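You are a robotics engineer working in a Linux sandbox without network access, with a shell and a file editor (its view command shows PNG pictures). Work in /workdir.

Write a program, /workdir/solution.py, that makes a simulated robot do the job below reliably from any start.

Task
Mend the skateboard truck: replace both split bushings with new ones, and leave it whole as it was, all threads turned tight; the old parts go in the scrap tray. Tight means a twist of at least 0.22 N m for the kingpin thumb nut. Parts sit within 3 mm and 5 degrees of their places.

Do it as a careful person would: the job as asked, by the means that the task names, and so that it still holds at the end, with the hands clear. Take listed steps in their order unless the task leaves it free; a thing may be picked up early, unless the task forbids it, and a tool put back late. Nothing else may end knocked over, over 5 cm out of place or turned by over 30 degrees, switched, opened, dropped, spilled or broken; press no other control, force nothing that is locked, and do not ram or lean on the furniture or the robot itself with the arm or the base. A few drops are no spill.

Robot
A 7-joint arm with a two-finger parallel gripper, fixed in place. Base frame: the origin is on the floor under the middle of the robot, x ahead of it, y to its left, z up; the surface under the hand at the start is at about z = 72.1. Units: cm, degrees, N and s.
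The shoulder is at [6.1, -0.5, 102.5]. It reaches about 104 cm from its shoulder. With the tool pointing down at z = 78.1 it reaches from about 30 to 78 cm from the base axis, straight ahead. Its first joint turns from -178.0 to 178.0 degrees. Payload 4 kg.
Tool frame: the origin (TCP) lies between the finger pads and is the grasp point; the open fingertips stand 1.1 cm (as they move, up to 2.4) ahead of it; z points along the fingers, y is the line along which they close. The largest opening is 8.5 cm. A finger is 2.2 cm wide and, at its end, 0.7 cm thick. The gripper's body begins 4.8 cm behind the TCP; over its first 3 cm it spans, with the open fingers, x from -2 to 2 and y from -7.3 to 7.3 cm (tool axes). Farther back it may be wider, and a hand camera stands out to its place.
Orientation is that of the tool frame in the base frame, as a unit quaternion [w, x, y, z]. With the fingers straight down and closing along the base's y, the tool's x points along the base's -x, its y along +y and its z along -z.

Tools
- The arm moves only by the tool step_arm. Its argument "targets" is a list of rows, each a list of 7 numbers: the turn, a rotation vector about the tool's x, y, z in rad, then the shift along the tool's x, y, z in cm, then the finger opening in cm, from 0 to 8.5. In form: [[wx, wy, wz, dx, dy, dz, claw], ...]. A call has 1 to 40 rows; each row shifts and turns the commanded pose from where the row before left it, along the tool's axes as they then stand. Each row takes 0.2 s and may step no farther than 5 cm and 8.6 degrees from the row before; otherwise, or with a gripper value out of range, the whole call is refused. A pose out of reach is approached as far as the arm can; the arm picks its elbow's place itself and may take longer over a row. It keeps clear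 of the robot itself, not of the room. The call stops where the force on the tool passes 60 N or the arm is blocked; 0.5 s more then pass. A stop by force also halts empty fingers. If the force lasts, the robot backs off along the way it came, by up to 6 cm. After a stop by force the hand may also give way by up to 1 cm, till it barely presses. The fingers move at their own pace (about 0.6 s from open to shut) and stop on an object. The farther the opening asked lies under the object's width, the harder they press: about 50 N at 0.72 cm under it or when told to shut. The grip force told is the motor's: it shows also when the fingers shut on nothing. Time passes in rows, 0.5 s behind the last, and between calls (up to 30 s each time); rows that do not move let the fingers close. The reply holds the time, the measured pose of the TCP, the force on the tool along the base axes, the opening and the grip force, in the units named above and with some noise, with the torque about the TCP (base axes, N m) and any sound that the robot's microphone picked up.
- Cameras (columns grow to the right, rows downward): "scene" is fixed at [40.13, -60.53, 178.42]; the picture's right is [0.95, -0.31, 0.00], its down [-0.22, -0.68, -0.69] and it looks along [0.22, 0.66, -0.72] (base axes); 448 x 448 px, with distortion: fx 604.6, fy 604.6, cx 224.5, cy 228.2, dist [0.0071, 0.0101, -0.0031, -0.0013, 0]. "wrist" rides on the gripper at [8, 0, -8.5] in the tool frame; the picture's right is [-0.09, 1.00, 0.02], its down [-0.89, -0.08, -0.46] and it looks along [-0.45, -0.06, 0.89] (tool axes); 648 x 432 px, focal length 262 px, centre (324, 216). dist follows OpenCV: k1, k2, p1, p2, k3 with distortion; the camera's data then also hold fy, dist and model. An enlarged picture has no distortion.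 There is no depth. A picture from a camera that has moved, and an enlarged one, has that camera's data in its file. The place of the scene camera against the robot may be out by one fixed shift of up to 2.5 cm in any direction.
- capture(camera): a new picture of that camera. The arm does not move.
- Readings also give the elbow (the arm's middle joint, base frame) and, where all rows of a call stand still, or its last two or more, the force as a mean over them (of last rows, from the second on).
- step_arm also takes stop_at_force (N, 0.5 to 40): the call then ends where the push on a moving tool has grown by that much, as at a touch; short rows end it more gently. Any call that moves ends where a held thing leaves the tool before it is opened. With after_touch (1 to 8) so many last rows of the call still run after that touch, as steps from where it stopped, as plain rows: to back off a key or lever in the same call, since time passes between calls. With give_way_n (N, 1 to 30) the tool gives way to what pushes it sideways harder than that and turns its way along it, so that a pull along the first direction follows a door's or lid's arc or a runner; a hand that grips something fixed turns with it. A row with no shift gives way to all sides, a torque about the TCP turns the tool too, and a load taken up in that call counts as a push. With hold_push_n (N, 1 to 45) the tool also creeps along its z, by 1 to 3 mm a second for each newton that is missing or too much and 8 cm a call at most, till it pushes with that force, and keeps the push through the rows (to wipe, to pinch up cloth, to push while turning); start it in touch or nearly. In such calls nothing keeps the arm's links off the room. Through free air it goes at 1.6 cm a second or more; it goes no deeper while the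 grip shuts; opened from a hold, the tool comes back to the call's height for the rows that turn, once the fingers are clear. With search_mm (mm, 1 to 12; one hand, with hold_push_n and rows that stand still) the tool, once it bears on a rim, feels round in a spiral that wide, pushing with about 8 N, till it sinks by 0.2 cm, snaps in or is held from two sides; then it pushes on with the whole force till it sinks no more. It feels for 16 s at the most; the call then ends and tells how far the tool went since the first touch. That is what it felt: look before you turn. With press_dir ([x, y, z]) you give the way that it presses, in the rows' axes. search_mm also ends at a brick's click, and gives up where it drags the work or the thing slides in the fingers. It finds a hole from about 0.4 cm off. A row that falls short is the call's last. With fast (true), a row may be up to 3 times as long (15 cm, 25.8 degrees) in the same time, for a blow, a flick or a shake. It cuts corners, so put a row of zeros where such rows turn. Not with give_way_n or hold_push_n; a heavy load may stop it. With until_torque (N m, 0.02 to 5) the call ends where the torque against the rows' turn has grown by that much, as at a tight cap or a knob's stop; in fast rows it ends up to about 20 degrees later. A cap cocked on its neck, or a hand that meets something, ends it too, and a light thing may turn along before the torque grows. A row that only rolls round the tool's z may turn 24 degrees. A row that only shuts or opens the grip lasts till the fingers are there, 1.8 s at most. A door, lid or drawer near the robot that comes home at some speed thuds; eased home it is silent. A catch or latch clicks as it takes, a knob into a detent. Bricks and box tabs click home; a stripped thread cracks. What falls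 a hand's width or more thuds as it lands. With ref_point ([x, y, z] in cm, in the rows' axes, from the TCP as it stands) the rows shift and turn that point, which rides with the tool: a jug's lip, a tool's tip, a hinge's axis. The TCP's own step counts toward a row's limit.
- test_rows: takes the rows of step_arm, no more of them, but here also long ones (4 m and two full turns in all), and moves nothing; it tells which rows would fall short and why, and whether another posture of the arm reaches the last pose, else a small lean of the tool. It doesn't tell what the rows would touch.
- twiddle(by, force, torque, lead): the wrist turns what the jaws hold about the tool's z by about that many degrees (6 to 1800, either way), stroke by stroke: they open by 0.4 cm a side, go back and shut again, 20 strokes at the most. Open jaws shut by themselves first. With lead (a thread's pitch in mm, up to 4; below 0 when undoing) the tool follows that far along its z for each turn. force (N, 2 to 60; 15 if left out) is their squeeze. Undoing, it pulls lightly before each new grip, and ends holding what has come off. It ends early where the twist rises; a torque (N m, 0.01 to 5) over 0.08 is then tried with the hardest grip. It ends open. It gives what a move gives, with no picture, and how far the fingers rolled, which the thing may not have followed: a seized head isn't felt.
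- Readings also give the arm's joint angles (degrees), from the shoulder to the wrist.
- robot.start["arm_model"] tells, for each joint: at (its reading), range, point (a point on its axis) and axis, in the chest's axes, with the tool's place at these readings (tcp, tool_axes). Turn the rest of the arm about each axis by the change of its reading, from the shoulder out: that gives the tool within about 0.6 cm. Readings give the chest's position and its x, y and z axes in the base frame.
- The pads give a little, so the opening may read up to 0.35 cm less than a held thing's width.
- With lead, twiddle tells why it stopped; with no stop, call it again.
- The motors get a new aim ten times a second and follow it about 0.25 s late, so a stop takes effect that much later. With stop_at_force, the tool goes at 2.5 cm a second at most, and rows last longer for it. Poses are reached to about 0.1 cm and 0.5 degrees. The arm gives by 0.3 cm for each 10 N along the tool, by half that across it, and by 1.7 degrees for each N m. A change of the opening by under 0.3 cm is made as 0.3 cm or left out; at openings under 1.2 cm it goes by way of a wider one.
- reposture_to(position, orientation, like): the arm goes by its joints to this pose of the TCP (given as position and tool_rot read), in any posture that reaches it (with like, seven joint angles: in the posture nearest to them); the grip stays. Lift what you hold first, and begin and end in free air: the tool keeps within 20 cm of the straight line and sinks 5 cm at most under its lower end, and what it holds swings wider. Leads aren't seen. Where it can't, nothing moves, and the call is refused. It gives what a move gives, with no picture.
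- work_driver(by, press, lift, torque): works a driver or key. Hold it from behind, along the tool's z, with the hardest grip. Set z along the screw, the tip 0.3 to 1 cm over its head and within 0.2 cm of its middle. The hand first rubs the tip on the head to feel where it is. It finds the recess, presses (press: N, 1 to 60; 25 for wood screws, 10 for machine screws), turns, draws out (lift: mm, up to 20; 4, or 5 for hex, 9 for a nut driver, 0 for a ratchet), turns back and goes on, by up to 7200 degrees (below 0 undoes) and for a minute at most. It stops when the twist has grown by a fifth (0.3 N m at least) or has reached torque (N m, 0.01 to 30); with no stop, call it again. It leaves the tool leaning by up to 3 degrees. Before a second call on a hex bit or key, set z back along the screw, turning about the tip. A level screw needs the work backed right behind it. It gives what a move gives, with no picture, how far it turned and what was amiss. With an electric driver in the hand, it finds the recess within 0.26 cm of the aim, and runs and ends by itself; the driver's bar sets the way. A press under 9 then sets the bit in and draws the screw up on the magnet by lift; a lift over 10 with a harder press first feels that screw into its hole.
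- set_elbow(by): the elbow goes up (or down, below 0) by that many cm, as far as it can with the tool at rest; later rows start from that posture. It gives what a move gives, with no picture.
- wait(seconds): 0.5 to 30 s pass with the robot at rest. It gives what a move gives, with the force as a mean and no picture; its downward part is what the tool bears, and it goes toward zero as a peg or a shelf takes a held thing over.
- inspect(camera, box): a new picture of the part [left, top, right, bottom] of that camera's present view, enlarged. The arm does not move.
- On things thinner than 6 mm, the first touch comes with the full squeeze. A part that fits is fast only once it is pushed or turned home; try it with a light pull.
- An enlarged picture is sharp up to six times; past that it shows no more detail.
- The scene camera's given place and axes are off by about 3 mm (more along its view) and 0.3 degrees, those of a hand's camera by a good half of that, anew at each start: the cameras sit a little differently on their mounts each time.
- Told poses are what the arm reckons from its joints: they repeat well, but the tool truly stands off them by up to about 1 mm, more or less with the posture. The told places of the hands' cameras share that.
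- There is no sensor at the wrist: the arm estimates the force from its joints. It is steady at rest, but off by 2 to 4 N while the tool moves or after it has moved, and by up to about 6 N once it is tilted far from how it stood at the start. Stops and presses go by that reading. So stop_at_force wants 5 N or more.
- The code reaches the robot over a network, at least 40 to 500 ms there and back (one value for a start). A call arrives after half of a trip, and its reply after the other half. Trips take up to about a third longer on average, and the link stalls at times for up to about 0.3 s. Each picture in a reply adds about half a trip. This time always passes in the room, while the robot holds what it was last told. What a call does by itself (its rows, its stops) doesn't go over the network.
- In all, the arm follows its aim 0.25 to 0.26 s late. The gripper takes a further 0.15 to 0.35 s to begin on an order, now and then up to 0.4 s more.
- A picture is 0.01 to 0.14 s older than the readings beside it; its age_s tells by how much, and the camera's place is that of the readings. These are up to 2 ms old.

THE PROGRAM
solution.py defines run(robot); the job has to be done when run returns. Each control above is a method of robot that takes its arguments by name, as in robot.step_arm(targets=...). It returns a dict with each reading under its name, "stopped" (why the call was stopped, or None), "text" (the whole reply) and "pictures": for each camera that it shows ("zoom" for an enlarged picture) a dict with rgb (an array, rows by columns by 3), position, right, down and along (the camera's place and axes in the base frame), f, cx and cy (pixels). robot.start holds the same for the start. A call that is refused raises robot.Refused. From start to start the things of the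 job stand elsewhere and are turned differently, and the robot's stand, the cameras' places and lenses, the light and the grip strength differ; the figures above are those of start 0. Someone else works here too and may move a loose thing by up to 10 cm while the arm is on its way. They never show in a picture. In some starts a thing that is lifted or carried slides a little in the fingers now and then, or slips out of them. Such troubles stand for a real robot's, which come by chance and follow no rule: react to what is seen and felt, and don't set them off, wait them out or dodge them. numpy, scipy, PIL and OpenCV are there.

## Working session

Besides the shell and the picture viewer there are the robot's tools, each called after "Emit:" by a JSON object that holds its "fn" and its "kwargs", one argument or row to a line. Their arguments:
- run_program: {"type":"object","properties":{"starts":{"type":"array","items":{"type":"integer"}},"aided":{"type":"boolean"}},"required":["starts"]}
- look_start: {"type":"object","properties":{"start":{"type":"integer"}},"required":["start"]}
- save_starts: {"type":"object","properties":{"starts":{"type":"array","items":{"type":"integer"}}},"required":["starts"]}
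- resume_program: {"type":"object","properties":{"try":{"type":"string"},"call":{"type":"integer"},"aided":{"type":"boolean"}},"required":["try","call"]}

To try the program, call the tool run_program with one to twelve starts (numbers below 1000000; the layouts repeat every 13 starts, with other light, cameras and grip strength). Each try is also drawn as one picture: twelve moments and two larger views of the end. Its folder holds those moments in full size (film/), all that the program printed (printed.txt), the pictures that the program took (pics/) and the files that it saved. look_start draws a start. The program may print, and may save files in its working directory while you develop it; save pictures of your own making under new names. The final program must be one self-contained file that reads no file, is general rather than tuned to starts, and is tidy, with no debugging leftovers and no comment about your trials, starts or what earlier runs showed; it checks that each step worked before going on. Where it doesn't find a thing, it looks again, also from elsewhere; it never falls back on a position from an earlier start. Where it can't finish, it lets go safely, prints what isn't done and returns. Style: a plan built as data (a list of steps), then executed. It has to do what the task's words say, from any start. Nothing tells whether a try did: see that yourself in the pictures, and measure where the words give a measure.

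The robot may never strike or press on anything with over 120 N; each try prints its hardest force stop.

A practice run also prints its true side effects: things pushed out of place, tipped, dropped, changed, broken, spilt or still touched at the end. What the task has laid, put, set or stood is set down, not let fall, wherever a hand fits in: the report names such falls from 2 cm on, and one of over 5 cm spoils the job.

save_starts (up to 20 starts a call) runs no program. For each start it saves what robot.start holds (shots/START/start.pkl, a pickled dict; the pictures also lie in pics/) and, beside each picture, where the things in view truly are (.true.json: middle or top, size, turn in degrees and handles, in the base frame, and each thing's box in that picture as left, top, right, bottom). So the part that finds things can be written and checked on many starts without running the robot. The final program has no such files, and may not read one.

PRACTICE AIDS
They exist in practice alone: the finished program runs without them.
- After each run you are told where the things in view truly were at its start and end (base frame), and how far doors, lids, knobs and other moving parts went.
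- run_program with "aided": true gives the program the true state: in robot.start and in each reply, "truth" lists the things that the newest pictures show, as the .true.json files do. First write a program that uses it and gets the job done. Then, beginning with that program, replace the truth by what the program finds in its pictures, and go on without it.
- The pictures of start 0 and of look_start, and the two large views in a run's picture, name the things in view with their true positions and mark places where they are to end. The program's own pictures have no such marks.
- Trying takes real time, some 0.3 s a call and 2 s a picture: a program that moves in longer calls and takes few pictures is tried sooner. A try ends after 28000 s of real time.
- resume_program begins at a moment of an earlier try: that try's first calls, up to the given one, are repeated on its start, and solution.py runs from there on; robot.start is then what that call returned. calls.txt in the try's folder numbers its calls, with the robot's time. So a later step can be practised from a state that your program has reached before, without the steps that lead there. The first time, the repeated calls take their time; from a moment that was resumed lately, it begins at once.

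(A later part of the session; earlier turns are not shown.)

```bash
cd /workdir && cat src/d_vision.py src/e_arm.py
```

```text
# ---------------------------------------------------------------- pictures

# How far a guess may be out: three shifts and three turns, in the base axes.
NEAR, FREE = (1, 1, 0.15, 6, 6, 20), (1, 1, 1, 20, 20, 20)
LEVEL, ON_PIN = (1, 1, 1, 0.05, 0.05, 20), (0.005, 0.005, 0.5, 0.3, 0.3, 20)
SURE = 0.5  # the score from which a match is believed
BORDER = 80  # pixels round the maps, for sliding over their rim


class Picture:
    """A picture with its camera, and the hand as it stood. The camera's place is corrected by shift."""

    def __init__(self, data, tool, gap, shift=(0, 0, 0)):
        self.rgb = cv2.GaussianBlur(np.asarray(data["rgb"], np.float32), (0, 0), 0.7)
        self.hsv = cv2.cvtColor(self.rgb / 255, cv2.COLOR_RGB2HSV)
        self.camera = Pose(data["position"], np.column_stack([data[k] for k in ("right", "down", "along")]))
        self.camera += tool.R @ shift
        self.eye, self.f, self.centre = self.camera.p, data["f"], np.array([data["cx"], data["cy"]]) - 0.5
        self.size = np.array(self.rgb.shape[1::-1])
        self.tool, self.cover = tool, [(hull_planes(piece), tool) for piece in finger_pieces(gap)]
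        self.known_maps = {}

    def behind(self, solids, pose):
        """Note that these solids hide what lies behind them."""
        self.cover += [(solid.planes, pose) for solid in solids]
        return self

    def pixels(self, points):
        q = self.camera.local(points)
        return self.centre + self.f * q[..., :2] / np.maximum(q[..., 2:], 0.1)

    def scale(self, point):
        """Pixels to the cm at that point."""
        return self.f / max(self.camera.local(point)[2], 1.0)

    def on_level(self, uv, z):
        """Where the pixels' rays meet the height z."""
        xy = (np.asarray(uv, float) - self.centre) / self.f
        rays = np.concatenate([xy, np.ones_like(xy[..., :1])], -1) @ self.camera.R.T
        return self.eye + rays * (z - self.eye[2]) / np.minimum(rays[..., 2:], -0.01)

    def shows(self, points, cover=()):
        uv = self.pixels(points)
        seen = np.all((uv > 3) & (uv < self.size - 4), -1)
        for planes, pose in [*cover, *self.cover]:
            seen[seen] = path_inside(planes, pose.local(points[seen]), pose.local(self.eye)) < 0.2
        return seen

    def edges(self, kind, pose):
        """Points and directions of the edges that a thing would show, and their share of all that face the eye."""
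        points, tangents = map(np.vstack, zip(*(solid.edges(pose.local(self.eye)) for solid in kind.solids)))
        seen = self.shows(pose.at(points), [(solid.planes, pose) for solid in kind.solids])
        return pose.at(points[seen]), tangents[seen] @ pose.R.T, seen.mean()

    def mask(self, colour):
        hue, saturation = self.hsv[..., 0], self.hsv[..., 1]
        return ((hue - colour[0]) % 360 <= colour[1] - colour[0]) & (saturation == saturation.clip(*colour[2:]))

    def bleach(self, points):
        """Take the colour out of the patch that these points span."""
        cv2.fillConvexPoly(self.hsv, cv2.convexHull(np.rint(self.pixels(points)).astype(np.int32)), (0, 0, 0))

    def paint_pixels(self, kind, pose):
        points = pose.at(kind.paint)
        return self.pixels(points[self.shows(points, [(solid.planes, pose) for solid in kind.solids])])

    def painted(self, kind, pose):
        """The share of a thing's surface that has its colour."""
        u, v = np.rint(self.paint_pixels(kind, pose)).astype(int).T
        return self.mask(kind.colour)[v, u].sum() / max(len(u), 5)

    def sample(self, uv):
        uv = uv.astype(np.float32)
        return cv2.remap(self.rgb, uv[..., 0], uv[..., 1], cv2.INTER_LINEAR, borderMode=cv2.BORDER_REPLICATE)

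    def nearest_edges(self, points, tangents, spread):
        """Look across each model edge for a picture edge about spread cm away at most.

        Gives the directions looked in, the distances in pixels and how clear the edges are (0 to 1).
        """
        uv = self.pixels(points)
        along = unit(self.pixels(points + 0.01 * tangents) - uv)
        across = along[:, ::-1] * [1, -1]
        sigma = max(spread * self.scale(points.mean(0)), 0.8)
        steps = np.arange(-int(2.5 * sigma) - 3, int(2.5 * sigma) + 4)
        line = uv[:, None] + steps[:, None] * across[:, None]
        colour = sum(self.sample(line + k * along[:, None]) for k in (-3, -1.5, 0, 1.5, 3)) / 5
        slope = np.linalg.norm(colour[:, 2:] - colour[:, :-2], axis=-1) / (colour[:, 1:-1].mean(-1) + 40)
        before, here, after = slope[:, :-2], slope[:, 1:-1], slope[:, 2:]
        clear = (here >= before) * (here > after) * here ** 2 / (here ** 2 + 0.07 ** 2)
        offset = steps[2:-2] + (0.5 * (after - before) / np.maximum(2 * here - before - after, 1e-6)).clip(-1, 1)
        clear *= np.exp(-0.5 * (offset / sigma) ** 2)
        best = np.arange(len(uv)), clear.argmax(1)
        return across, offset[best], clear[best]

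    def maps(self, zoom, colour):
        """Of the shrunken picture: how clearly an edge runs in each of eight directions, and where the colour is."""
        if (zoom, colour) not in self.known_maps:
            small, mask = (cv2.resize(np.float32(image), None, fx=zoom, fy=zoom, interpolation=cv2.INTER_AREA)
                           for image in (self.rgb, self.mask(colour)))
            light = 4 * (small.mean(-1, keepdims=True) + 40)
            du, dv = cv2.Sobel(small, -1, 1, 0) / light, cv2.Sobel(small, -1, 0, 1) / light
            energy = np.array([np.sum((dv * np.cos(a) - du * np.sin(a)) ** 2, -1) for a in np.arange(8) * np.pi / 8])
            edges = energy / (energy + 0.12 ** 2) * (energy / (energy + np.roll(energy, 4, 0) + 1e-9)) ** 4
            edges = [cv2.GaussianBlur(cv2.dilate(edge, None), (0, 0), 1) for edge in edges]
            self.known_maps[zoom, colour] = np.pad(np.float32([*edges, mask]), [(0, 0), (BORDER,) * 2, (BORDER,) * 2])
        return self.known_maps[zoom, colour]


def slide(kind, pose, picture, radius):
    """Slide a thing level, by up to radius, to where it matches the picture best. Gives the score and the pose."""
    points, tangents, share = picture.edges(kind, pose)
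    if share < 0.2:
        return 0.0, pose
    zoom = min(2 ** (round(2 * np.log2(kind.grain / picture.scale(pose.p))) / 2), 1)
    reach = min(int(radius * zoom * picture.scale(pose.p)), BORDER - 1)
    windows = sliding_window_view(picture.maps(zoom, kind.colour), (2 * reach + 1,) * 2, (1, 2))

    def mean_window(layers, pixels):
        u, v = ((pixels + 0.5) * zoom).astype(int).T + BORDER - reach
        return windows[layers, v, u].sum(0) / max(len(u), 5)

    points, tangents = (part[::len(points) // 200 + 1] for part in (points, tangents))
    uv = picture.pixels(points)
    directions = np.rint(heading_of((picture.pixels(points + 0.01 * tangents) - uv).T) / 22.5).astype(int) % 8
    scores = mean_window(directions, uv) * np.minimum(1.5 * mean_window(8, picture.paint_pixels(kind, pose)), 1)
    shift = (np.array(np.unravel_index(scores.argmax(), scores.shape)[::-1]) - reach) / zoom
    middle = points.mean(0)
    return scores.max(), pose + (picture.on_level(picture.pixels(middle) + shift, middle[2]) - middle)


def refine(kind, pose, pictures, slack):
    """Draw a thing's edges onto the pictures' edges. Gives how well they agree (0 to 1) and the pose."""
    prior = 1 / np.r_[slack[:3], np.radians(slack[3:])] ** 2
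    start = pose
    for width in np.r_[np.geomspace(2 / kind.grain, 0.025, 9), 0.025, 0.025]:
        normal = np.diag(prior)
        pull = prior * np.r_[start.p - pose.p, rotvec(start.R @ pose.R.T)]
        scores = []
        for picture in pictures:
            points, tangents, share = picture.edges(kind, pose)
            if share < 0.2:
                return 0.0, start
            across, offset, weight = picture.nearest_edges(points, tangents, width)
            q = picture.camera.local(points)
            slope = np.c_[across, -np.sum(across * q[:, :2], 1) / q[:, 2]] * (picture.f / q[:, 2:])
            slope = slope @ picture.camera.R.T
            J = np.c_[slope, np.cross(points - pose.p, slope)]
            W = weight / (2 + 6 * width * picture.scale(pose.p)) ** 2
            normal += J.T @ (W[:, None] * J)
            pull += J.T @ (W * offset)
            scores.append(weight.mean())
        step = np.linalg.solve(normal, pull)
        pose = Pose(pose.p + step[:3], Rotation.from_rotvec(step[3:]).as_matrix() @ pose.R)
    return np.mean(scores) * min(1.5 * pictures[0].painted(kind, pose), 1), pose


def best_first(hits):
    return sorted(hits, key=lambda hit: -hit[0])


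def match(kind, guesses, pictures, radius, slack):
    """The score and pose of the best fit near any of the guesses."""
    hits = best_first(slide(kind, guess, pictures[0], radius) for guess in guesses)
    return best_first(refine(kind, pose, pictures, slack) for _, pose in hits[:4])[0]


# ---------------------------------------------------------------- the arm

UPPER_ARM, FOREARM, HAND = 42.1, 31.4, 31.0


class Setback(Exception):
    """Something did not go as planned."""


def ensure(condition, trouble):
    if not condition:
        raise Setback(trouble)


class Arm:
    def __init__(self, robot):
        self.robot = robot
        self.read(robot.start)
        self.opening = min(self.gap, 8.5)
        self.shoulder = np.add(robot.start["chest position"], robot.start["arm_model"]["point"][1])
        self.first_view = Picture(robot.start["pictures"]["wrist"], self.tool, self.gap)
        self.mount = self.tool.inverse() @ self.first_view.camera
        self.camera_shift = np.zeros(3)

    def read(self, reply):
        w, x, y, z = reply["tool_rot"]
        self.tool = Pose(reply["position"], Rotation.from_quat([x, y, z, w]).as_matrix())
        self.gap, self.squeeze, self.roll = reply["finger_gap"], reply["finger_force"], reply["joint angles"][6]
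        return reply

    def call(self, name, **arguments):
        return self.read(getattr(self.robot, name)(**arguments))

    def look(self, point=None, radius=None):
        """A picture of the wrist camera: whole, or enlarged round a point."""
        if point is None:
            data = self.robot.capture(camera="wrist")["pictures"]["wrist"]
        else:
            view = self.first_view
            point = view.tool.at(self.tool.local(point))
            half = view.size * np.clip(radius * view.scale(point) / view.size[1], 1 / 12, 1 / 2)
            middle = np.clip(view.pixels(point), half, view.size - half)
            box = [int(round(edge)) for edge in np.r_[middle - half, middle + half]]
            data = self.robot.inspect(camera="wrist", box=box)["pictures"]["zoom"]
        return Picture(data, self.tool, self.gap, self.camera_shift)

    def inward(self, point):
        """The heading from a point back to the robot, at which the wrist is in the middle of its range."""
        return heading_of(self.shoulder - point)

    def strain(self, pose):
        """How awkward a pose is with the elbow up, from 0 on; infinite if it is out of reach."""
        reach = pose.p - HAND * pose.z - self.shoulder
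        length, side = np.linalg.norm(reach), unit(np.cross(UP, reach))
        if not 30 < length < 72.3:
            return np.inf
        droop = np.degrees(np.arccos((length ** 2 + FOREARM ** 2 - UPPER_ARM ** 2) / (2 * length * FOREARM)))
        forearm = turn(side, droop) @ reach
        hinge = np.cross(forearm, pose.z)
        twist, bend = angle_between(hinge, side), angle_between(forearm, pose.z)
        roll = angle_between(hinge, -pose.R[:, 1])
        return (twist / 90) ** 2 + (roll / 150) ** 2 if twist < 85 and 15 < bend < 110 and roll < 150 else np.inf

    def vantage(self, point, distance, aside=0.0):
        """A pose in reach from which the camera looks down on a point, or on a place aside from it."""
        heading = self.inward(point)
        for lean in (25, 15, 35, 5, 45, -5, -15):
            R = pointing_down(heading, lean)
            pose = Pose(point + aside * way(heading + 90) - R @ self.mount.at((0, 0, distance)), R)
            if self.strain(pose) < np.inf:
                return pose
        return None

    def raise_elbow(self, point):
        """Go to a point in free air, into the posture with the elbow up and the wrist untwisted."""
        x, y, z, w = Rotation.from_matrix(pointing_down(self.inward(point))).as_quat().tolist()
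        self.call("reposture_to", position=point.tolist(), orientation=[w, x, y, z],
                  like=[float(heading_of(point)), 20, 0, 75, 0, 85, 0])

    def line(self, start, end, stride):
        """Evenly spaced poses from start to end, the wrist turning the way that keeps it off its stop."""
        states = []
        for pose in (start, end):
            lean = swing(-UP, pose.z)
            roll = wrap(heading_of(-lean.T @ pose.R[:, 0]) - self.inward(pose.p))
            if abs(roll) > 150 and abs(self.roll) > 100:
                roll = self.roll + wrap(roll - self.roll)
            states.append(np.r_[pose.p, np.degrees(rotvec(lean)), roll])
        change = states[1] - states[0]
        angle = np.linalg.norm(change[3:6]) + abs(change[6]) + abs(wrap(self.inward(end.p) - self.inward(start.p)))
        count = int(max(np.linalg.norm(change[:3]) / stride, angle / 7.5)) + 1
        return [Pose(s[:3], turn(s[3:6], 1) @ pointing_down(s[6] + self.inward(s[:3])))
                for s in np.linspace(*states, count + 1)[1:]]

    def step(self, rows, **options):
        """Run rows of a turn and a shift. Tells whether they ended at a touch that was asked for."""
        for first in range(0, len(rows), 40):
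            targets = [[*map(float, row), float(self.opening)] for row in rows[first:first + 40]]
            reply = self.call("step_arm", targets=targets, **options)
            ensure("out of reach" not in reply["text"], "a pose was out of reach")
            if "asked" in (reply["stopped"] or ""):
                return True
            ensure(not reply["stopped"] or "search_mm" in options, reply["stopped"])
        return False

    def move(self, *waypoints, stride=1.5, rest=0, **options):
        poses = [self.tool]
        for waypoint in waypoints:
            poses += self.line(poses[-1], waypoint, stride)
        steps = [a.inverse() @ b for a, b in zip(poses, poses[1:])]
        return self.step([np.r_[rotvec(s.R), s.p] for s in steps] + rest * [np.zeros(6)], **options)

    def feel(self, target, force=8, stride=0.2):
        """Move slowly till the hand meets something. Tells whether it did."""
        return self.move(target, stride=stride, stop_at_force=force)

    def settle(self, target):
        """Come to rest exactly at a pose close by."""
        self.move(target, rest=2)
        for _ in range(3):
            if np.linalg.norm(target.p - self.tool.p) < 0.035:
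                break
            self.move(Pose(0.3 * self.tool.p + 0.7 * target.p, self.tool.R), rest=2)

    def set_opening(self, opening):
        self.opening = opening
        self.step(np.zeros((2, 6)))
```

```bash
cd /workdir && cat src/f_bench.py src/h_plan.py
```

```text
# ---------------------------------------------------------------- the bench, and finding things on it

ROUGH_TABLE_HEIGHT = 72.0


class Relief:
    """The heights of the bench on a grid in the truck's frame, each block widened by a margin."""

    CELL, COUNT = 0.2, 700

    def __init__(self, truck, blocks, margin):
        self.truck = truck
        grid = np.full((self.COUNT, self.COUNT), truck.p[2] + TABLE, np.float32)
        for block in sorted(blocks, key=lambda block: block[:, 2].max()):
            cv2.fillConvexPoly(grid, cv2.convexHull(self.cells(block)), float(block[:, 2].max()))
        size = 2 * round(margin / self.CELL) + 1
        self.grid = cv2.dilate(grid, cv2.getStructuringElement(cv2.MORPH_ELLIPSE, (size, size)))

    def cells(self, points):
        cells = np.rint(self.truck.local(points)[..., :2] / self.CELL + self.COUNT / 2)
        return cells.clip(0, self.COUNT - 1).astype(np.int32)

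    def height(self, points):
        x, y = self.cells(points).T
        return self.grid[y, x]

    def clearance(self, points):
        return np.min(points[:, 2] - self.height(points))


class Thing:
    """pose is where it was last seen; seat is its place on the truck, if it has one."""

    def __init__(self, kind, seat=None):
        self.kind, self.seat, self.pose = kind, seat, None


class Bench:
    """Where the things are, how they are found, and how the hand gets about among them."""

    def __init__(self, robot):
        self.arm = Arm(robot)
        self.things = {
            "nut": Thing(NUT, NUT_SEAT), "hanger": Thing(HANGER, HANGER_SEAT),
            "old upper": Thing(OLD_BUSHING, UPPER_SEAT), "old lower": Thing(OLD_BUSHING, LOWER_SEAT),
            "new upper": Thing(NEW_BUSHING, UPPER_SEAT), "new lower": Thing(NEW_BUSHING, LOWER_SEAT),
            "scrap tray": Thing(SCRAP_TRAY), "spares tray": Thing(SPARES_TRAY),
        }
        self.truck, self.table = None, ROUGH_TABLE_HEIGHT
        self.held, self.grip = None, None

    def others(self, thing):
        return [other for other in self.things.values() if other.pose and other not in (thing, self.held)]

    def held_pose(self):
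        return self.arm.tool @ self.grip.inverse()

    def bore(self, thing):
        """The foot of a part's hole, in the truck's frame."""
        return self.truck.local(thing.pose.at(thing.kind.bore))

    def rise(self, thing):
        """How far a part stands above its seat."""
        return self.bore(thing)[2] - thing.seat.at(thing.kind.bore)[2]

    def on_pin(self, thing):
        return bool(thing.seat) and np.hypot(*self.bore(thing)[:2]) < 0.5 and self.bore(thing)[2] < PIN_TOP + 0.2

    def relief(self, margin, without=None):
        blocks = [self.truck.at(block) for block in FIXTURES.values()]
        blocks += [other.pose.at(block) for other in self.others(without) for block in other.kind.blocks]
        return Relief(self.truck, blocks, margin)

    def travel(self, target, opening=8.5):
        """Go to a pose over the relief: well above it with an empty hand, low and slowly with a part."""
        arm = self.arm
        if self.held:
            points = np.vstack([hand_points(arm.gap), self.grip.local(self.held.kind.points)])
            stride, height = 1.5, 1 + 0.1 * self.held.kind.radius
        else:
            arm.opening = opening
            points, stride, height = hand_points(arm.gap, opening), 3, 2
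        path = [arm.tool] + arm.line(arm.tool, target, 0.7 * stride)
        if self.truck:
            relief = self.relief(stride)
            heights = np.array([pose.p[2] for pose in path])
            lowest = heights + height - [relief.clearance(pose.at(points)) for pose in path]
            if self.held:
                heights[1:-1] = self.table
            lowest = np.maximum(lowest, heights if self.held else heights.clip(self.table + 10))
            index = np.arange(len(path))
            heights = np.max(lowest - 0.7 * stride * np.abs(index[:, None] - index), 1)
            path = [Pose((*pose.p[:2], z), pose.R) for pose, z in zip(path, heights)]
        arm.move(*path, stride=stride, rest=2)
        if path[-1].p[2] > target.p[2] + 0.05:
            ensure(not arm.feel(target, 12, stride=0.5), "something was in the hand's way")

    def look(self, thing, point=None, radius=None):
        """A picture in which to look for a thing, with what is known to hide it or to look like it."""
        picture = self.arm.look(point, radius)
        if self.truck:
            picture.behind(KINGPIN, self.truck)
        if self.held not in (None, thing):
            picture.behind(self.held.kind.solids, self.held_pose())
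        for other in self.others(thing):
            if other.kind is thing.kind and not (point is not None and self.on_pin(other)):
                picture.bleach(other.pose.at(other.kind.points))
        return picture

    def glimpse(self, thing, guesses=None):
        """Look for a thing close to where it is thought to be. Tells whether it is there."""
        kind, radius, slack = thing.kind, 1.5, NEAR
        picture = self.look(thing, thing.pose.p, kind.radius + 1.5)
        if not guesses and kind is not HANGER and self.on_pin(thing):
            rises = np.arange(0, PIN_TOP + 0.1 - thing.seat.at(kind.bore)[2], 0.15)
            guesses = [guess + rise * UP for guess in kind.turned(self.truck @ thing.seat) for rise in rises]
            radius, slack = 0, ON_PIN
        score, pose = match(kind, guesses or kind.turned(thing.pose), [picture], radius, slack)
        if score > SURE:
            thing.pose = pose
        return score > SURE

    def sightings(self, thing, point):
        """Look down round a point. Yields the poses in which two views agree that they show the thing."""
        kind, arm = thing.kind, self.arm
        distance = 28 + kind.radius
        if not arm.vantage(point, distance):
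            return
        self.travel(arm.vantage(point, distance))
        first = self.look(thing)
        for guess in self.likely_places(kind, first, point):
            views = [arm.vantage(guess.p, distance - 8, aside) for aside in (-6, 6)]
            if not all(views):
                continue
            pictures = []
            for view in sorted(views, key=lambda view: np.linalg.norm(view.p - first.tool.p)):
                self.travel(view)
                pictures.insert(0, self.look(thing, guess.p, kind.radius + 2.5))
            ray = unit(guess.p - first.eye)
            guess = best_first(slide(kind, guess + depth * ray, pictures[0], 0.3)
                               for depth in np.arange(-3, 3.1, 0.5))[0][1]
            guesses = [Pose(guess.p, pose.R) for pose in kind.lying(point)]
            score, pose = match(kind, guesses, pictures, 0.5, FREE)
            if score > SURE:
                yield pose

    def likely_places(self, kind, picture, point):
        """The few poses round a point, on the table or the deck, that look most like a thing of that kind."""
        cell = 10 if kind.radius > 5 else 6
        steps = np.arange(cell / 2 - 15, 15, cell)
        spots = Pose(point, turn(UP, self.arm.inward(point))).at(corners(steps, steps, (0,)))
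        relief = self.truck and self.relief(0, without=self.sought)
        if kind is TRUCK:
            spots += (kind.bottom(Pose()) - TABLE) * UP
        elif isinstance(kind, Part):
            on_deck = np.abs(self.truck.local(spots)[:, :2] - (0, -5)) < np.add((10, 21), cell / 2)
            spots = np.vstack([spots, spots[on_deck.all(1)] + (DECK - TABLE) * UP])
        places = []
        for score, pose in best_first(slide(kind, guess, picture, 0.6 * cell)
                                      for spot in spots for guess in kind.lying(spot)):
            if score < 0.35 or len(places) == 3:
                break
            buried = relief and kind is not HANGER and relief.height(pose.p) > pose.p[2] + 5.5
            if not buried and all(angle_between(pose.p - picture.eye, p.p - picture.eye) > 4 for p in places):
                places.append(pose)
        return places

    def find(self, thing):
        """Look for a thing where it was last, and then farther and farther round there."""
        self.sought = thing
        last = thing.pose.p if thing.pose else self.truck.at((8 if thing.kind is SCRAP_TRAY else -9, 24, 0))
        if thing.pose and thing.seat and np.hypot(*self.bore(thing)[:2]) < 3:
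            thing.pose = self.truck @ thing.seat
            self.travel(self.hover(thing, thing.pose @ thing.kind.grip), thing.kind.opened)
            if self.glimpse(thing):
                return
        around = [(0, 0), (-7, 0), (0, 18), (-20, 0), (0, -18), (18, 0), (-20, 22), (-20, -22), (18, 22), (0, 40)]
        for offset in around:
            for pose in self.sightings(thing, level(last + self.truck.R[:, :2] @ offset) + self.table * UP):
                thing.pose = pose
                return
        raise Setback("it is nowhere to be seen")

    def hover(self, thing, grasp):
        """The pose from which the open fingers go straight down to a grasp."""
        top = self.truck.p[2] + PIN_TOP if self.on_pin(thing) else -np.inf
        top = max(top, thing.pose.p[2] + 1.2)
        return grasp + (top + 3.2 - grasp.p[2]) * grasp.z / grasp.z[2]

    def find_truck(self, _):
        """Find the truck whose bushings are brown. The scene camera tells roughly where the board ends."""
        arm = self.arm
        scene = Picture(arm.robot.capture(camera="scene")["pictures"]["scene"], arm.tool, arm.gap)
        blue = cv2.erode(np.uint8(scene.mask(BLUE)), None)
        deck = scene.on_level(np.argwhere(blue)[:, ::-1], self.table + DECK - TABLE)
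        deck = deck[np.abs(np.hypot(deck[:, 0], deck[:, 1]) - 68) < 27]
        bearing = np.percentile(heading_of(deck.T), 98) - 9 if len(deck) > 100 else 0.0
        arm.raise_elbow(48 * way(bearing) + (self.table + 38) * UP)
        for offset in (0, -20, 20, -40, 40, 10, -10):
            for pose in self.sightings(Thing(TRUCK), 68 * way(bearing + offset) + self.table * UP):
                truck = Pose(pose.p, turn(UP, heading_of(pose.R[:, 0])))
                point = truck.at(UPPER_SEAT.p)
                side = np.sign(way(arm.inward(point) - 90) @ truck.R[:, 1])
                self.travel(arm.vantage(point, 24, 12 * side) or arm.tool)
                picture = arm.look(point, 4).behind(TRUCK.solids, truck)
                if picture.painted(OLD_BUSHING, truck @ UPPER_SEAT) > picture.painted(NEW_BUSHING, truck @ UPPER_SEAT):
                    self.place_truck(truck)
                    return
        raise Setback("no truck with split bushings is to be seen")

    def place_truck(self, truck):
        self.truck, self.table = truck, truck.p[2] + TABLE
        for thing in self.things.values():
            if thing.seat and thing.kind is not NEW_BUSHING:
                thing.pose = truck @ thing.seat

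    def measure_truck(self, nut):
        """See the nut from three sides and touch its top. That tells where it is and how far the camera is out."""
        arm, yaw = self.arm, heading_of(self.truck.R[:, 0])
        axes, places = [], []
        for heading in (yaw + 270, yaw + 180, yaw + 90):
            self.travel(Pose(nut.pose.p + 5.7 * UP, pointing_down(heading)), NUT.opened)
            score, pose = match(NUT, NUT.turned(nut.pose), [self.look(nut, nut.pose.p, 3)], 1, LEVEL)
            ensure(score > SURE, "the nut is not where the truck seemed to be")
            axes.append(np.c_[-arm.tool.R, EX, EY])
            places.append(pose.p)
        arm.set_opening(0.5)
        ensure(arm.feel(Pose(places[-1] + 2.3 * UP, arm.tool.R), 7), "the nut's top was not felt")
        height = arm.tool.p[2] - fingertip(arm.gap) - NUT.points[:, 2].max()
        *shift, x, y = np.linalg.lstsq(np.vstack(axes), np.hstack(places - height * UP), rcond=None)[0]
        ensure(np.linalg.norm(arm.camera_shift + shift) < 1, "sight and touch of the nut disagree")
        arm.camera_shift += shift
        self.travel(Pose((x, y, height + 6.5), pointing_down(yaw + 90)), NUT.opened)
        picture = arm.look().behind(NUT.solids, Pose((x, y, height)))
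        score, pose = match(HANGER, [self.truck @ HANGER_SEAT], [picture], 1, LEVEL)
        truck = pose @ HANGER_SEAT.inverse()
        ensure(score > SURE and np.hypot(*(truck.p[:2] - (x, y))) < 0.3, "the hanger does not match the nut")
        top = min(truck.p[2], height - NUT_SEAT.p[2])
        self.place_truck(Pose((x, y, top), turn(UP, heading_of(truck.R[:, 0]))))


# ---------------------------------------------------------------- the plan

ATTEMPTS = 8

# Each step: what it is, the thing, the action and its goal. A step without a goal raises a Setback if it fails.
PLAN = [
    ("find the truck with the split bushings", None, Job.find_truck, None),
    ("measure the truck", "nut", Job.measure_truck, None),
    ("find the scrap tray", "scrap tray", Job.find, None),
    ("find the spares tray", "spares tray", Job.find, None),
    ("find a new bushing", "new lower", Job.find, None),
    ("find a second new bushing", "new upper", Job.find, None),
    ("undo the thumb nut and lay it aside", "nut", Job.lay_aside, Job.is_aside),
    ("scrap the upper split bushing", "old upper", Job.scrap, Job.is_scrapped),
    ("lift off the hanger and lay it aside", "hanger", Job.lay_aside, Job.is_aside),
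    ("scrap the lower split bushing", "old lower", Job.scrap, Job.is_scrapped),
    ("fit the new lower bushing", "new lower", Job.fit, Job.is_seated),
    ("fit the hanger", "hanger", Job.fit, Job.is_seated),
    ("fit the new upper bushing", "new upper", Job.fit, Job.is_seated),
    ("set the thumb nut on the thread", "nut", Job.fit, Job.is_seated),
    ("turn the thumb nut tight", "nut", Job.tighten, lambda job, nut: job.tight),
    ("check on the scrap tray", "scrap tray", Job.check_on, None),
    ("check that the upper split bushing lies in it", "old upper", Job.check_scrapped, Job.is_scrapped),
    ("check that the lower split bushing lies in it", "old lower", Job.check_scrapped, Job.is_scrapped),
    ("take the hand away", None, Job.withdraw, None),
]


def carry_out(job, text, name, action, goal):
    """Repeat a step till its goal is met, taking stock after each setback. Tells whether it was met."""
    thing, upset = job.things.get(name), False
    for _ in range(ATTEMPTS if goal else 2):
        try:
            if upset:
                job.free_hand()
                if goal and not job.held:
                    job.take_stock(thing)
            if not (upset and goal and goal(job, thing)):
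                action(job, thing)
            if not goal or goal(job, thing):
                return True
            upset = False
        except (Setback, job.arm.robot.Refused) as trouble:
            print(f"Setback ({text}): {trouble}")
            upset = True
    return False


def give_up(job):
    """Set down what is held and get the hand clear, as far as that can be done."""
    for action in (job.free_hand, lambda: job.held and job.lay_aside(job.held), lambda: job.truck and job.withdraw(None)):
        try:
            action()
        except (Setback, job.arm.robot.Refused) as trouble:
            print(f"Setback (stopping): {trouble}")


def run(robot):
    job = Job(robot)
    for index, step in enumerate(PLAN):
        if not carry_out(job, *step):
            give_up(job)
            print("Not done: " + "; ".join(text for text, *_ in PLAN[index:]))
            return
    print("Done: both bushings are replaced, the nut is tight and the old ones lie in the scrap tray.")
```

```bash
cd /workdir && cat src/g_job.py
```

```text
# ---------------------------------------------------------------- handling the parts

PITCH_MM, TIGHT_NM = 1.5, 0.45


def cheapest_first(options):
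    return [option[1:] for option in sorted(options, key=lambda option: option[0]) if option[0] < np.inf]


class Job(Bench):
    tight = False

    def best_grasp(self, thing):
        """The tool's pose for taking a part: as it is fitted if that can be, else so that it can be set upright."""
        kind = thing.kind
        if kind is not HANGER and self.on_pin(thing):
            rise = max(self.rise(thing), 0.65 if kind is NUT else 0)
            return self.truck @ thing.seat @ kind.grip + rise * UP
        options = []
        for grip in kind.grips:
            grasp = thing.pose @ grip
            lean = angle_between(grasp.z, -UP)
            if lean < 50:
                cost = self.arm.strain(grasp) + lean / 30
                if kind is not OLD_BUSHING and not kind.suits_fitting(grip):
                    cost += 4 + angle_between(kind.regarded(grip).z, -UP) / 10
                options += [(cost + 4 * back + 0.6 / margin, grasp + -back * grasp.z, margin)
                            for back in (0, 0.1, 0.2, 0.35, 0.5) for margin in (0.2, 0.6, 1.2)]
        reliefs = {margin: self.relief(margin, without=thing) for margin in (0.2, 0.6, 1.2)}
        hand = hand_points(kind.width, kind.opened)
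        for grasp, margin in cheapest_first(options):
            if reliefs[margin].clearance(grasp.at(hand)) > 0.1 and self.arm.strain(self.hover(thing, grasp)) < np.inf:
                return grasp
        raise Setback("the hand cannot get at it")

    def straddle(self, thing):
        """Bring the open fingers round a part, after a last look at it."""
        for _ in range(4):
            planned = thing.pose
            grasp = self.best_grasp(thing)
            self.travel(self.hover(thing, grasp), thing.kind.opened)
            if not self.glimpse(thing):
                self.take_stock(thing)
            elif np.linalg.norm(thing.pose.p - planned.p) < 0.6 or self.on_pin(thing):
                if thing.kind is HANGER or self.on_pin(thing):
                    grasp = self.best_grasp(thing)
                else:
                    grasp += level(thing.pose.p - planned.p)
                if np.abs(grasp.R - self.arm.tool.R).max() < 0.15:
                    self.arm.settle(self.hover(thing, grasp))
                    if self.arm.feel(grasp, 10):
                        ensure(np.linalg.norm(self.arm.tool.p - grasp.p) < 0.3, "the fingers met something")
                        grasp = self.arm.tool + 0.3 * UP
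                    self.arm.settle(grasp)
                    return
        raise Setback("it does not lie still")

    def twiddle(self, nut, by, **options):
        """Turn the nut between the fingers. Gives the reply; unless it came off, the hand is back in place."""
        reply = self.arm.call("twiddle", by=by, lead=float(np.sign(by)) * PITCH_MM, **options)
        if self.arm.squeeze < 5:
            self.arm.opening = NUT.opened
            self.arm.settle(self.best_grasp(nut))
            ensure(self.glimpse(nut), "the nut is no longer on the kingpin")
            self.arm.settle(self.best_grasp(nut))
        return reply

    def unscrew(self, nut):
        for _ in range(6):
            nut_in_hand = self.arm.tool.inverse() @ nut.pose
            self.twiddle(nut, -720, force=40)
            if self.arm.squeeze >= 5:
                nut.pose = self.arm.tool @ nut_in_hand
                return
        raise Setback("the nut does not come off")

    def take(self, thing):
        """Grip a part and lift it clear of the kingpin, or of what it lies on."""
        arm, kind = self.arm, thing.kind
        if self.held is thing:
            return
        self.straddle(thing)
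        if kind is NUT and self.on_pin(thing):
            self.unscrew(thing)
        arm.set_opening(kind.closed)
        ensure(abs(arm.gap - kind.width) < 0.25 * kind.width and arm.squeeze > 5, "the fingers missed it")
        self.held, self.grip = thing, kind.regarded(thing.pose.inverse() @ arm.tool)
        lift = PIN_TOP + 0.6 - self.bore(thing)[2] if self.on_pin(thing) else 1.0
        ensure(not arm.feel(arm.tool + lift * UP, 40, stride=0.3), "it is stuck")
        self.see_grip()

    def see_grip(self):
        """See how the part sits in the fingers now."""
        kind, pose, tool = self.held.kind, self.held_pose(), self.arm.tool
        ensure(self.is_holding(), "it slipped out of the fingers")
        picture = self.look(self.held, pose.p, kind.radius + 1)
        spins = [pose @ Pose(R=turn(UP, yaw)) for yaw in (range(0, 72, 18) if kind is NUT else [0])]
        score, seen = match(kind, spins, [picture], 0.3, NEAR)
        if score < SURE + 0.15 or np.linalg.norm(seen.p - pose.p) > 0.15:
            slips = [tool @ Pose(depth * UP, turn(EY, angle)) @ tool.inverse()
                     for depth in (0, 0.4, 0.8) for angle in range(-42, 43, 7)]
            score, seen = best_first([(score, seen), match(kind, [slip @ spin for slip in slips for spin in spins],
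                                                           [picture], 1.2, FREE)])[0]
        if score > SURE:
            self.grip = kind.regarded(seen.inverse() @ tool)
        self.held.pose = self.held_pose()
        return score > SURE

    def is_holding(self):
        return bool(self.held) and self.arm.squeeze > 5 and self.arm.gap > self.held.kind.closed + 0.25

    def let_go(self):
        thing, arm = self.held, self.arm
        thing.pose, self.held = self.held_pose(), None
        arm.set_opening(thing.kind.opened)
        arm.move(self.hover(thing, arm.tool), stride=0.8, rest=2)

    def best_release(self, spots, headings, margin):
        """The tool's pose for setting the held part down on one of the spots, the first ones being preferred."""
        kind, in_hand = self.held.kind, self.grip.inverse()
        options = []
        for heading, lean in itertools.product(headings, range(-45, 46, 3)):
            pose = Pose(R=pointing_down(heading) @ turn(kind.grip.R[0], lean) @ in_hand.R)
            tilt = 0 if kind is OLD_BUSHING else angle_between(pose.R @ kind.rests[0][0][2], UP)
            pose += -kind.bottom(pose) * UP
            options += [(abs(lean) / 20 + tilt / 5 + np.linalg.norm(spot - spots[0]) / 5, pose + spot) for spot in spots]
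        wide, narrow, hand = self.relief(margin), self.relief(0.8), hand_points(kind.width, kind.opened)
        for pose, in cheapest_first(options):
            release = pose @ self.grip
            if wide.clearance(pose.at(kind.points)) > -0.2 and self.arm.strain(release) < np.inf:
                lift = max(0.1 - narrow.clearance(release.at(hand)), 0)
                if lift < 0.8:
                    return release + lift * UP
        raise Setback("there is no free place for it in reach")

    def set_down(self, release, floor):
        """Lower the held part till it stands, let go and see where it lies."""
        thing = self.held
        touched = self.arm.feel(release + -0.7 * UP, 7)
        ensure(touched and self.arm.tool.p[2] < release.p[2] + 0.9, "it did not come to stand where it should")
        self.let_go()
        if not self.glimpse(thing, thing.kind.lying(level(thing.pose.p) + floor * UP)):
            self.find(thing)

    def lay_aside(self, thing):
        """Lay a part on the free strip of table between the board and the robot."""
        self.take(thing)
        first = (-19, -1, TABLE) if thing.kind is HANGER else (-17, -17, TABLE)
        spots = self.truck.at([first, *corners(range(-25, -14, 2), range(-30, 14, 2), (TABLE,))])
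        headings = heading_of(self.truck.R[:, 0]) + np.array([90, 270])
        self.travel(self.best_release(spots, headings, 2.5) + 2 * UP)
        self.see_grip()
        release = self.best_release(spots, headings, 2.5)
        self.travel(release + 1.2 * UP)
        self.set_down(release, self.table)

    def scrap(self, thing):
        """Set a part down in the scrap tray, after a last look at the tray."""
        self.take(thing)
        tray = self.things["scrap tray"]
        for _ in range(3):
            planned, floor = tray.pose, self.table + TRAY_FLOOR
            spots = level(tray.pose.at([(0, 0, 0), *corners(range(-4, 5), range(-2, 3), (0,))])) + floor * UP
            release = self.best_release(spots, self.arm.inward(tray.pose.p) + np.array([0, -30, 30]), 1)
            self.travel(release + 5 * UP)
            if not self.glimpse(tray):
                self.find(tray)
            elif np.linalg.norm(tray.pose.p - planned.p) < 0.6:
                self.set_down(release, floor)
                return
            for other in self.others(thing):
                if other.kind is OLD_BUSHING and not self.on_pin(other):
                    self.find(other)
        raise Setback("the scrap tray does not lie still")

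    def fit(self, thing):
        """Put a part over the kingpin. One that is held the wrong way is first laid down and taken anew."""
        arm, kind = self.arm, thing.kind
        self.take(thing)
        seat = self.truck @ thing.seat + (THREAD_START if kind is NUT else 0) * UP
        above = seat + (self.truck.p[2] + PIN_TOP + 0.5 - seat.at(kind.bore)[2]) * UP
        for _ in range(3):
            if not kind.suits_fitting(self.grip):
                break
            self.travel(above @ self.grip)
            if not self.see_grip() or not kind.suits_fitting(self.grip):
                break
            arm.settle(above @ self.grip)
            if self.lower_onto(seat):
                self.let_go()
                ensure(self.glimpse(thing), "it is not to be seen on its seat")
                return
            arm.move(arm.tool + (above.p - self.held_pose().p)[2] * UP, stride=0.4)
        self.lay_aside(thing)

    def lower_onto(self, seat):
        """Lower the held part down the kingpin, feeling for the hole if need be. Tells whether it got to the seat."""
        arm = self.arm
        for push in (8, 20, 38):
            arm.feel(arm.tool + ((seat.p - self.held_pose().p)[2] - 0.04 * push - 0.2) * UP, push)
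            if self.held_pose().p[2] < seat.p[2] + 0.2:
                return True
            if self.held_pose().at(self.held.kind.bore)[2] > self.truck.p[2] + PIN_TOP - 0.3:
                if push > 8:
                    break
                arm.step(np.zeros((10, 6)), hold_push_n=8, search_mm=3)
        return False

    def tighten(self, nut):
        """Screw the nut down till it takes the full twist twice running."""
        arm = self.arm
        while not self.is_seated(nut):
            self.fit(nut)
        self.straddle(nut)
        for _ in range(8):
            if self.rise(nut) > THREAD_START - 0.12:
                arm.set_opening(NUT.closed)
                arm.step(np.zeros((8, 6)), hold_push_n=8)
            reply = self.twiddle(nut, 720, force=25, torque=TIGHT_NM)
            if "torque asked" in (reply["stopped"] or "") and abs(reply["fingers rolled"]) < 15:
                if self.rise(nut) < 0.15:
                    self.tight = True
                    break
                self.fit(nut)
                raise Setback("the nut bound above its seat")
        arm.move(self.hover(nut, arm.tool))

    def take_stock(self, thing):
        """Find a thing that is not where it was, and the trays if they have moved with it."""
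        was = thing.pose.p
        self.find(thing)
        for other in self.others(thing):
            if not self.on_pin(other) and np.linalg.norm(level(other.pose.p - was)) < 8 + thing.kind.radius:
                self.check_on(other)

    def check_on(self, thing):
        self.travel(self.arm.vantage(thing.pose.p, 24) or self.arm.tool)
        if not self.glimpse(thing):
            self.find(thing)

    def check_scrapped(self, thing):
        if not self.held:
            self.check_on(thing)
        if not self.is_scrapped(thing):
            self.scrap(thing)

    def free_hand(self):
        """After a setback: keep a part that hangs free in the fingers; else open them and draw back."""
        arm = self.arm
        if self.held:
            self.held.pose = self.held_pose()
            if self.is_holding() and not self.on_pin(self.held):
                arm.feel(arm.tool + UP, 20)
                self.see_grip()
                return
            self.held = None
        if arm.squeeze > 5 and arm.gap > 0.5:
            arm.set_opening(min(arm.gap + 1.2, 8.5))
        if arm.tool.p[2] < self.table + 17:
            arm.feel(arm.tool + -3 * arm.tool.z, 20, stride=0.5)

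    def withdraw(self, _):
        self.travel(self.arm.vantage(self.truck.at((-10, 0, 0)), 32) or self.arm.tool + 8 * UP)

    def is_aside(self, thing):
        return not self.held and thing.kind.bottom(thing.pose) < self.table + 0.8

    def is_scrapped(self, thing):
        return not self.held and np.all(np.abs(self.things["scrap tray"].pose.local(thing.pose.p)) < (6.4, 4.9, 3))

    def is_seated(self, thing):
        if self.held or not self.on_pin(thing):
            return False
        amiss = self.truck.local(thing.pose.p) - thing.seat.p
        if thing.kind is NUT:
            return amiss[2] < THREAD_START + 0.25
        return np.linalg.norm(amiss) < 0.25 and (thing.kind is not HANGER or angle_between(thing.pose.z, UP) < 4)
```

```bash
cd /workdir && cat dev/build.sh dev/t_log.py dev/t_job.py dev/lib.py dev/mont.py
```

```text
#!/bin/bash
# usage: build.sh [tail files...]
cd /workdir; cat src/*.py "$@" > solution.py; python3 -m py_compile solution.py && wc -l solution.py


# ---- development only
import pickle
np.set_printoptions(precision=2, suppress=True, linewidth=200)
_look, _call = Arm.look, Arm.call
_n = [0]
TRUTH = [None]
class _Spy:
    def __init__(s, robot): s.r = robot; s.n = 0; s.start = robot.start; s.Refused = robot.Refused
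    def __getattr__(s, name):
        def f(**kw):
            s.n += 1
            s.last = getattr(s.r, name)(**kw)
            if s.last.get('truth'): TRUTH[0] = s.last['truth']
            return s.last
        return f
def look(self, point=None, radius=None, tag=''):
    pic = _look(self, point, radius)
    r = self.robot.last; d = dict(r['pictures']['wrist' if point is None else 'zoom'])
    png = cv2.imencode('.png', np.ascontiguousarray(d['rgb']))[1]; d['rgb'] = None
    x, y, z, w = Rotation.from_matrix(self.tool.R).as_quat()
    pic.n = self.robot.n
    pickle.dump(dict(pic=d, png=png, p=self.tool.p, q=[w, x, y, z], gap=self.gap, shift=self.camera_shift.copy(), truth=r.get('truth'), point=point, tag=tag), open('m%03d.pkl' % self.robot.n, 'wb'))
    return pic
def call(self, name, **kw):
    r = _call(self, name, **kw)
    skip = ('time','position','tool_rot','ft_force','wrist_torque','finger_gap','finger_force','joint angles','elbow','chest position','chest axes','truth','pictures','mean force','stopped')
    extra = [l[:150] for l in r['text'].split('\n') if l.split(':')[0] not in skip and not l.startswith(('joints allow','stopped'))]
    print('   .%d %s%s t%.0f' % (self.robot.n, name if name != 'step_arm' else 'r%d' % len(kw['targets']), {k: v for k, v in kw.items() if k != 'targets'} or '', r['time']), self.tool.p, 'J7 %.0f' % self.roll, np.degrees(self.tool.z[:2]).round(1), 'F', r['ft_force'], 'gap', self.gap, self.squeeze, (r['stopped'] or '')[:110], extra or '')
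    return r
Arm.look, Arm.call = look, call
def truth(name): return [t for t in TRUTH[0] or [] if name in t['name']]
def show(pose): return '%s yaw %.1f z %s' % (pose.p, heading_of(pose.R[:, 0]), np.degrees(pose.z).round(1))
import builtins, time, traceback
_log = open('log.txt', 'w')
_out = builtins.print
def print(*a):
    t = ' '.join(str(x) for x in a)
    _log.write(t + '\n'); _log.flush()
    if t.startswith(('Setback', 'Done', 'Not done', '!')): _out(t[:170])
NAMES = {id(v): k for k, v in list(globals().items()) if isinstance(v, Kind)}
TNAME = dict(NUT='thumb', HANGER='hanger', OLD_BUSHING='split', NEW_BUSHING='barrel', SCRAP_TRAY='scrap tray', SPARES_TRAY='spares', TRUCK='thumb')
_match, _carry = match, carry_out
JOB = [None]
def match(kind, guesses, pictures, radius, slack):
    s, p = _match(kind, guesses, pictures, radius, slack)
    who = traceback.extract_stack()[-2].name
    T = [t for t in truth(TNAME[NAMES[id(kind)]]) if 'centre' in t]
    t = min(T, key=lambda t: np.linalg.norm(t['centre'] - p.p)) if T else None
    job = JOB[0]
    rel = ('hand ' + show(kind.regarded(p.inverse() @ job.arm.tool))) if who == 'see_grip' else ('truck ' + show(job.truck.inverse() @ p)) if job and job.truck else ''
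    print('  M', who, NAMES[id(kind)], [q.n for q in pictures], '%.2f' % s, show(p), '|', rel, '| err %s y%s t%s' % (p.p - t['centre'], t['yaw'], t['tilt']) if t else '')
    pickle.dump((who, NAMES[id(kind)], [q.n for q in pictures], s, p.p, p.R), open('fits.pkl', 'ab'))
    return s, p
def state(job):
    P = lambda p: p and (p.p, p.R)
    return dict(truck=P(job.truck), shift=job.arm.camera_shift, things={k: P(t.pose) for k, t in job.things.items()}, mount=P(job.arm.mount))
def restore(job, s):
    job.place_truck(Pose(*s['truck'])); job.arm.camera_shift = np.array(s['shift'])
    for k, p in s['things'].items(): job.things[k].pose = p and Pose(*p)
def carry_out(job, text, *a):
    JOB[0] = job
    print('STEP', text, 'call', job.arm.robot.n)
    pickle.dump((text, job.arm.robot.n, state(job)), open('states.pkl', 'ab'))
    ok = _carry(job, text, *a)
    if 'measure' in text: print('TRUCK', show(job.truck), job.arm.camera_shift)
    return ok
_run = run
def run(robot):
    _run(_Spy(robot))
import glob, pickle, json, time, sys
for _f in sorted(glob.glob('/workdir/src/*.py')): exec(compile(open(_f).read(), _f, 'exec'))
np.set_printoptions(precision=3, suppress=True, linewidth=200)
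def load(f, shift=(0,0,0)):
    d=pickle.load(open(f,'rb')); q=d['q']
    p=Picture(d['pic'], Pose(d['p'], Rotation.from_quat([q[1],q[2],q[3],q[0]]).as_matrix()), d['gap'], np.array(d.get('shift',shift))); p.truth=d.get('truth'); p.raw=d['pic']['rgb']; p.meta=d; return p
def draw(pic, items, cover=(), sc=1):
    im=cv2.resize(np.ascontiguousarray(getattr(pic,'raw',pic.rgb)).astype(np.uint8),None,fx=sc,fy=sc,interpolation=cv2.INTER_CUBIC)
    for shape,pose in items:
        P,T,_=pic.edges(shape,pose)
        for u,v in (pic.pixels(P)+.5)*sc-.5: cv2.circle(im,(int(round(u)),int(round(v))),1,(255,0,255),-1)
    return im
def save(tiles,cols,f='/tmp/a.png',sc=1):
    tiles=[cv2.resize(t,None,fx=sc,fy=sc,interpolation=cv2.INTER_AREA) for t in tiles]
    h=max(t.shape[0] for t in tiles); w=max(t.shape[1] for t in tiles)
    tiles=[np.pad(t,((0,h-t.shape[0]),(0,w-t.shape[1]),(0,0))) for t in tiles]
    tiles=tiles+[tiles[0]*0]*(-len(tiles)%cols)
    cv2.imwrite(f,np.vstack([np.hstack(tiles[k:k+cols]) for k in range(0,len(tiles),cols)])[...,::-1])
def show(pose): return '%s yaw %.1f tilt %s'%(pose.p, heading_of(pose.R[:,0]), np.degrees(pose.z[:2]).round(1))
def fit_dims(make, dims, obs, free, widths=(.1,.08,.06,.05,.04,.03,.03,.02,.02), cover=()):
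    """obs: list of [pose, pictures, slack]; Gauss-Newton on the dims and the poses together"""
    for w in widths:
        S=make(**dims); Ss=[make(**dict(dims,**{k:dims[k]+.01})) for k in free]
        n=len(free)+6*len(obs); A=np.eye(n)*1.0; b=np.zeros(n)
        for oi,(pose,pics,slack) in enumerate(obs):
            k0=len(free)+6*oi; A[k0:k0+6,k0:k0+6]+=np.diag(1/np.r_[slack[:3],np.radians(slack[3:])]**2)
            for pic in pics:
                P,T=S.edges(pose,pic,cover)
                if len(P)<20: continue
                ac,off,wt=pic.nearest_edges(P,T,w); q=pic.camera.local(P)
                sl=(np.c_[ac,-np.sum(ac*q[:,:2],1)/q[:,2]]*(pic.f/q[:,2:]))@pic.camera.R.T
                J=np.zeros((len(P),n)); J[:,k0:k0+6]=np.c_[sl,np.cross(P-pose.p,sl)]
                from scipy.spatial import cKDTree
                for k,S2 in enumerate(Ss):
                    P2=pose.at(np.vstack([s.edges(pose.local(pic.eye))[0] for s in S2.solids])); d,i=cKDTree(P2).query(P)
                    J[:,k]=np.where(d<.03,np.sum((P2[i]-P)*sl,1)/.01,0)
                W=wt/(1+2*w*pic.scale(pose.p))**2; A+=J.T@(W[:,None]*J); b+=J.T@(W*off)
        x=np.linalg.solve(A,b)
        for k,name in enumerate(free): dims[name]=round(float(dims[name]+x[k]),3)
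        for oi,o in enumerate(obs):
            s=x[len(free)+6*oi:][:6]; o[0]=Pose(o[0].p+s[:3],Rotation.from_rotvec(s[3:]).as_matrix()@o[0].R)
    return dims
import os
def loadm(f, shift=None):
    """a picture of a run, by its m###.pkl"""
    d=pickle.load(open(f,'rb')); q=d['q']; n=int(os.path.basename(f)[1:-4])+d.get('offset',0)
    ms=sorted(glob.glob(os.path.dirname(f)+'/m[0-9]*.pkl')); g=sorted(glob.glob(os.path.dirname(f)+'/pics/*.png'))[ms.index(f)-len(ms):]
    if d['pic'].get('rgb') is None: d['pic']['rgb']=cv2.imdecode(d['png'],1) if 'png' in d else cv2.imread(g[0])[...,::-1].copy()
    p=Picture(d['pic'], Pose(d['p'], Rotation.from_quat([q[1],q[2],q[3],q[0]]).as_matrix()), d['gap'], np.array(d['shift'] if shift is None else shift)); p.truth=d.get('truth'); p.raw=d['pic']['rgb']; p.meta=d; return p
def tagged(run, tag, shift=None):
    return [loadm(f,shift) for f in sorted(glob.glob(run+'/m*.pkl')) if pickle.load(open(f,'rb')).get('tag')==tag]
SETS=sorted(glob.glob('/workdir/runs/015_*')+glob.glob('/workdir/runs/016_*')+['/workdir/runs/014_start1'],key=lambda s:int(s.split('start')[1]))
def true_truck(run):
    T=pickle.load(open(run+'/truth.pkl','rb')); nut=[t for t in T if 'thumb' in t['name']][0]['centre']; h=[t for t in T if 'hanger' in t['name']][0]
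    return Pose([nut[0],nut[1],h['foot_top_z'][0]+.8],turn(UP,h['yaw']+90)),T
import sys
from PIL import Image, ImageDraw
# usage: mont.py out cols scale files...
out, cols, sc = sys.argv[1], int(sys.argv[2]), float(sys.argv[3]); fs = sys.argv[4:]
ims = [Image.open(f).convert('RGB') for f in fs]
ims = [i.resize((int(i.width*sc), int(i.height*sc)), Image.LANCZOS) for i in ims]
w = max(i.width for i in ims); h = max(i.height for i in ims)
W = Image.new('RGB', (w*cols, h*((len(ims)+cols-1)//cols)))
for k, i in enumerate(ims):
    ImageDraw.Draw(i).text((3,3), '/'.join(fs[k].split('/')[-3:]).replace('pics/',''), fill=(255,255,0))
    W.paste(i, (w*(k%cols), h*(k//cols)))
W.save(out)
```

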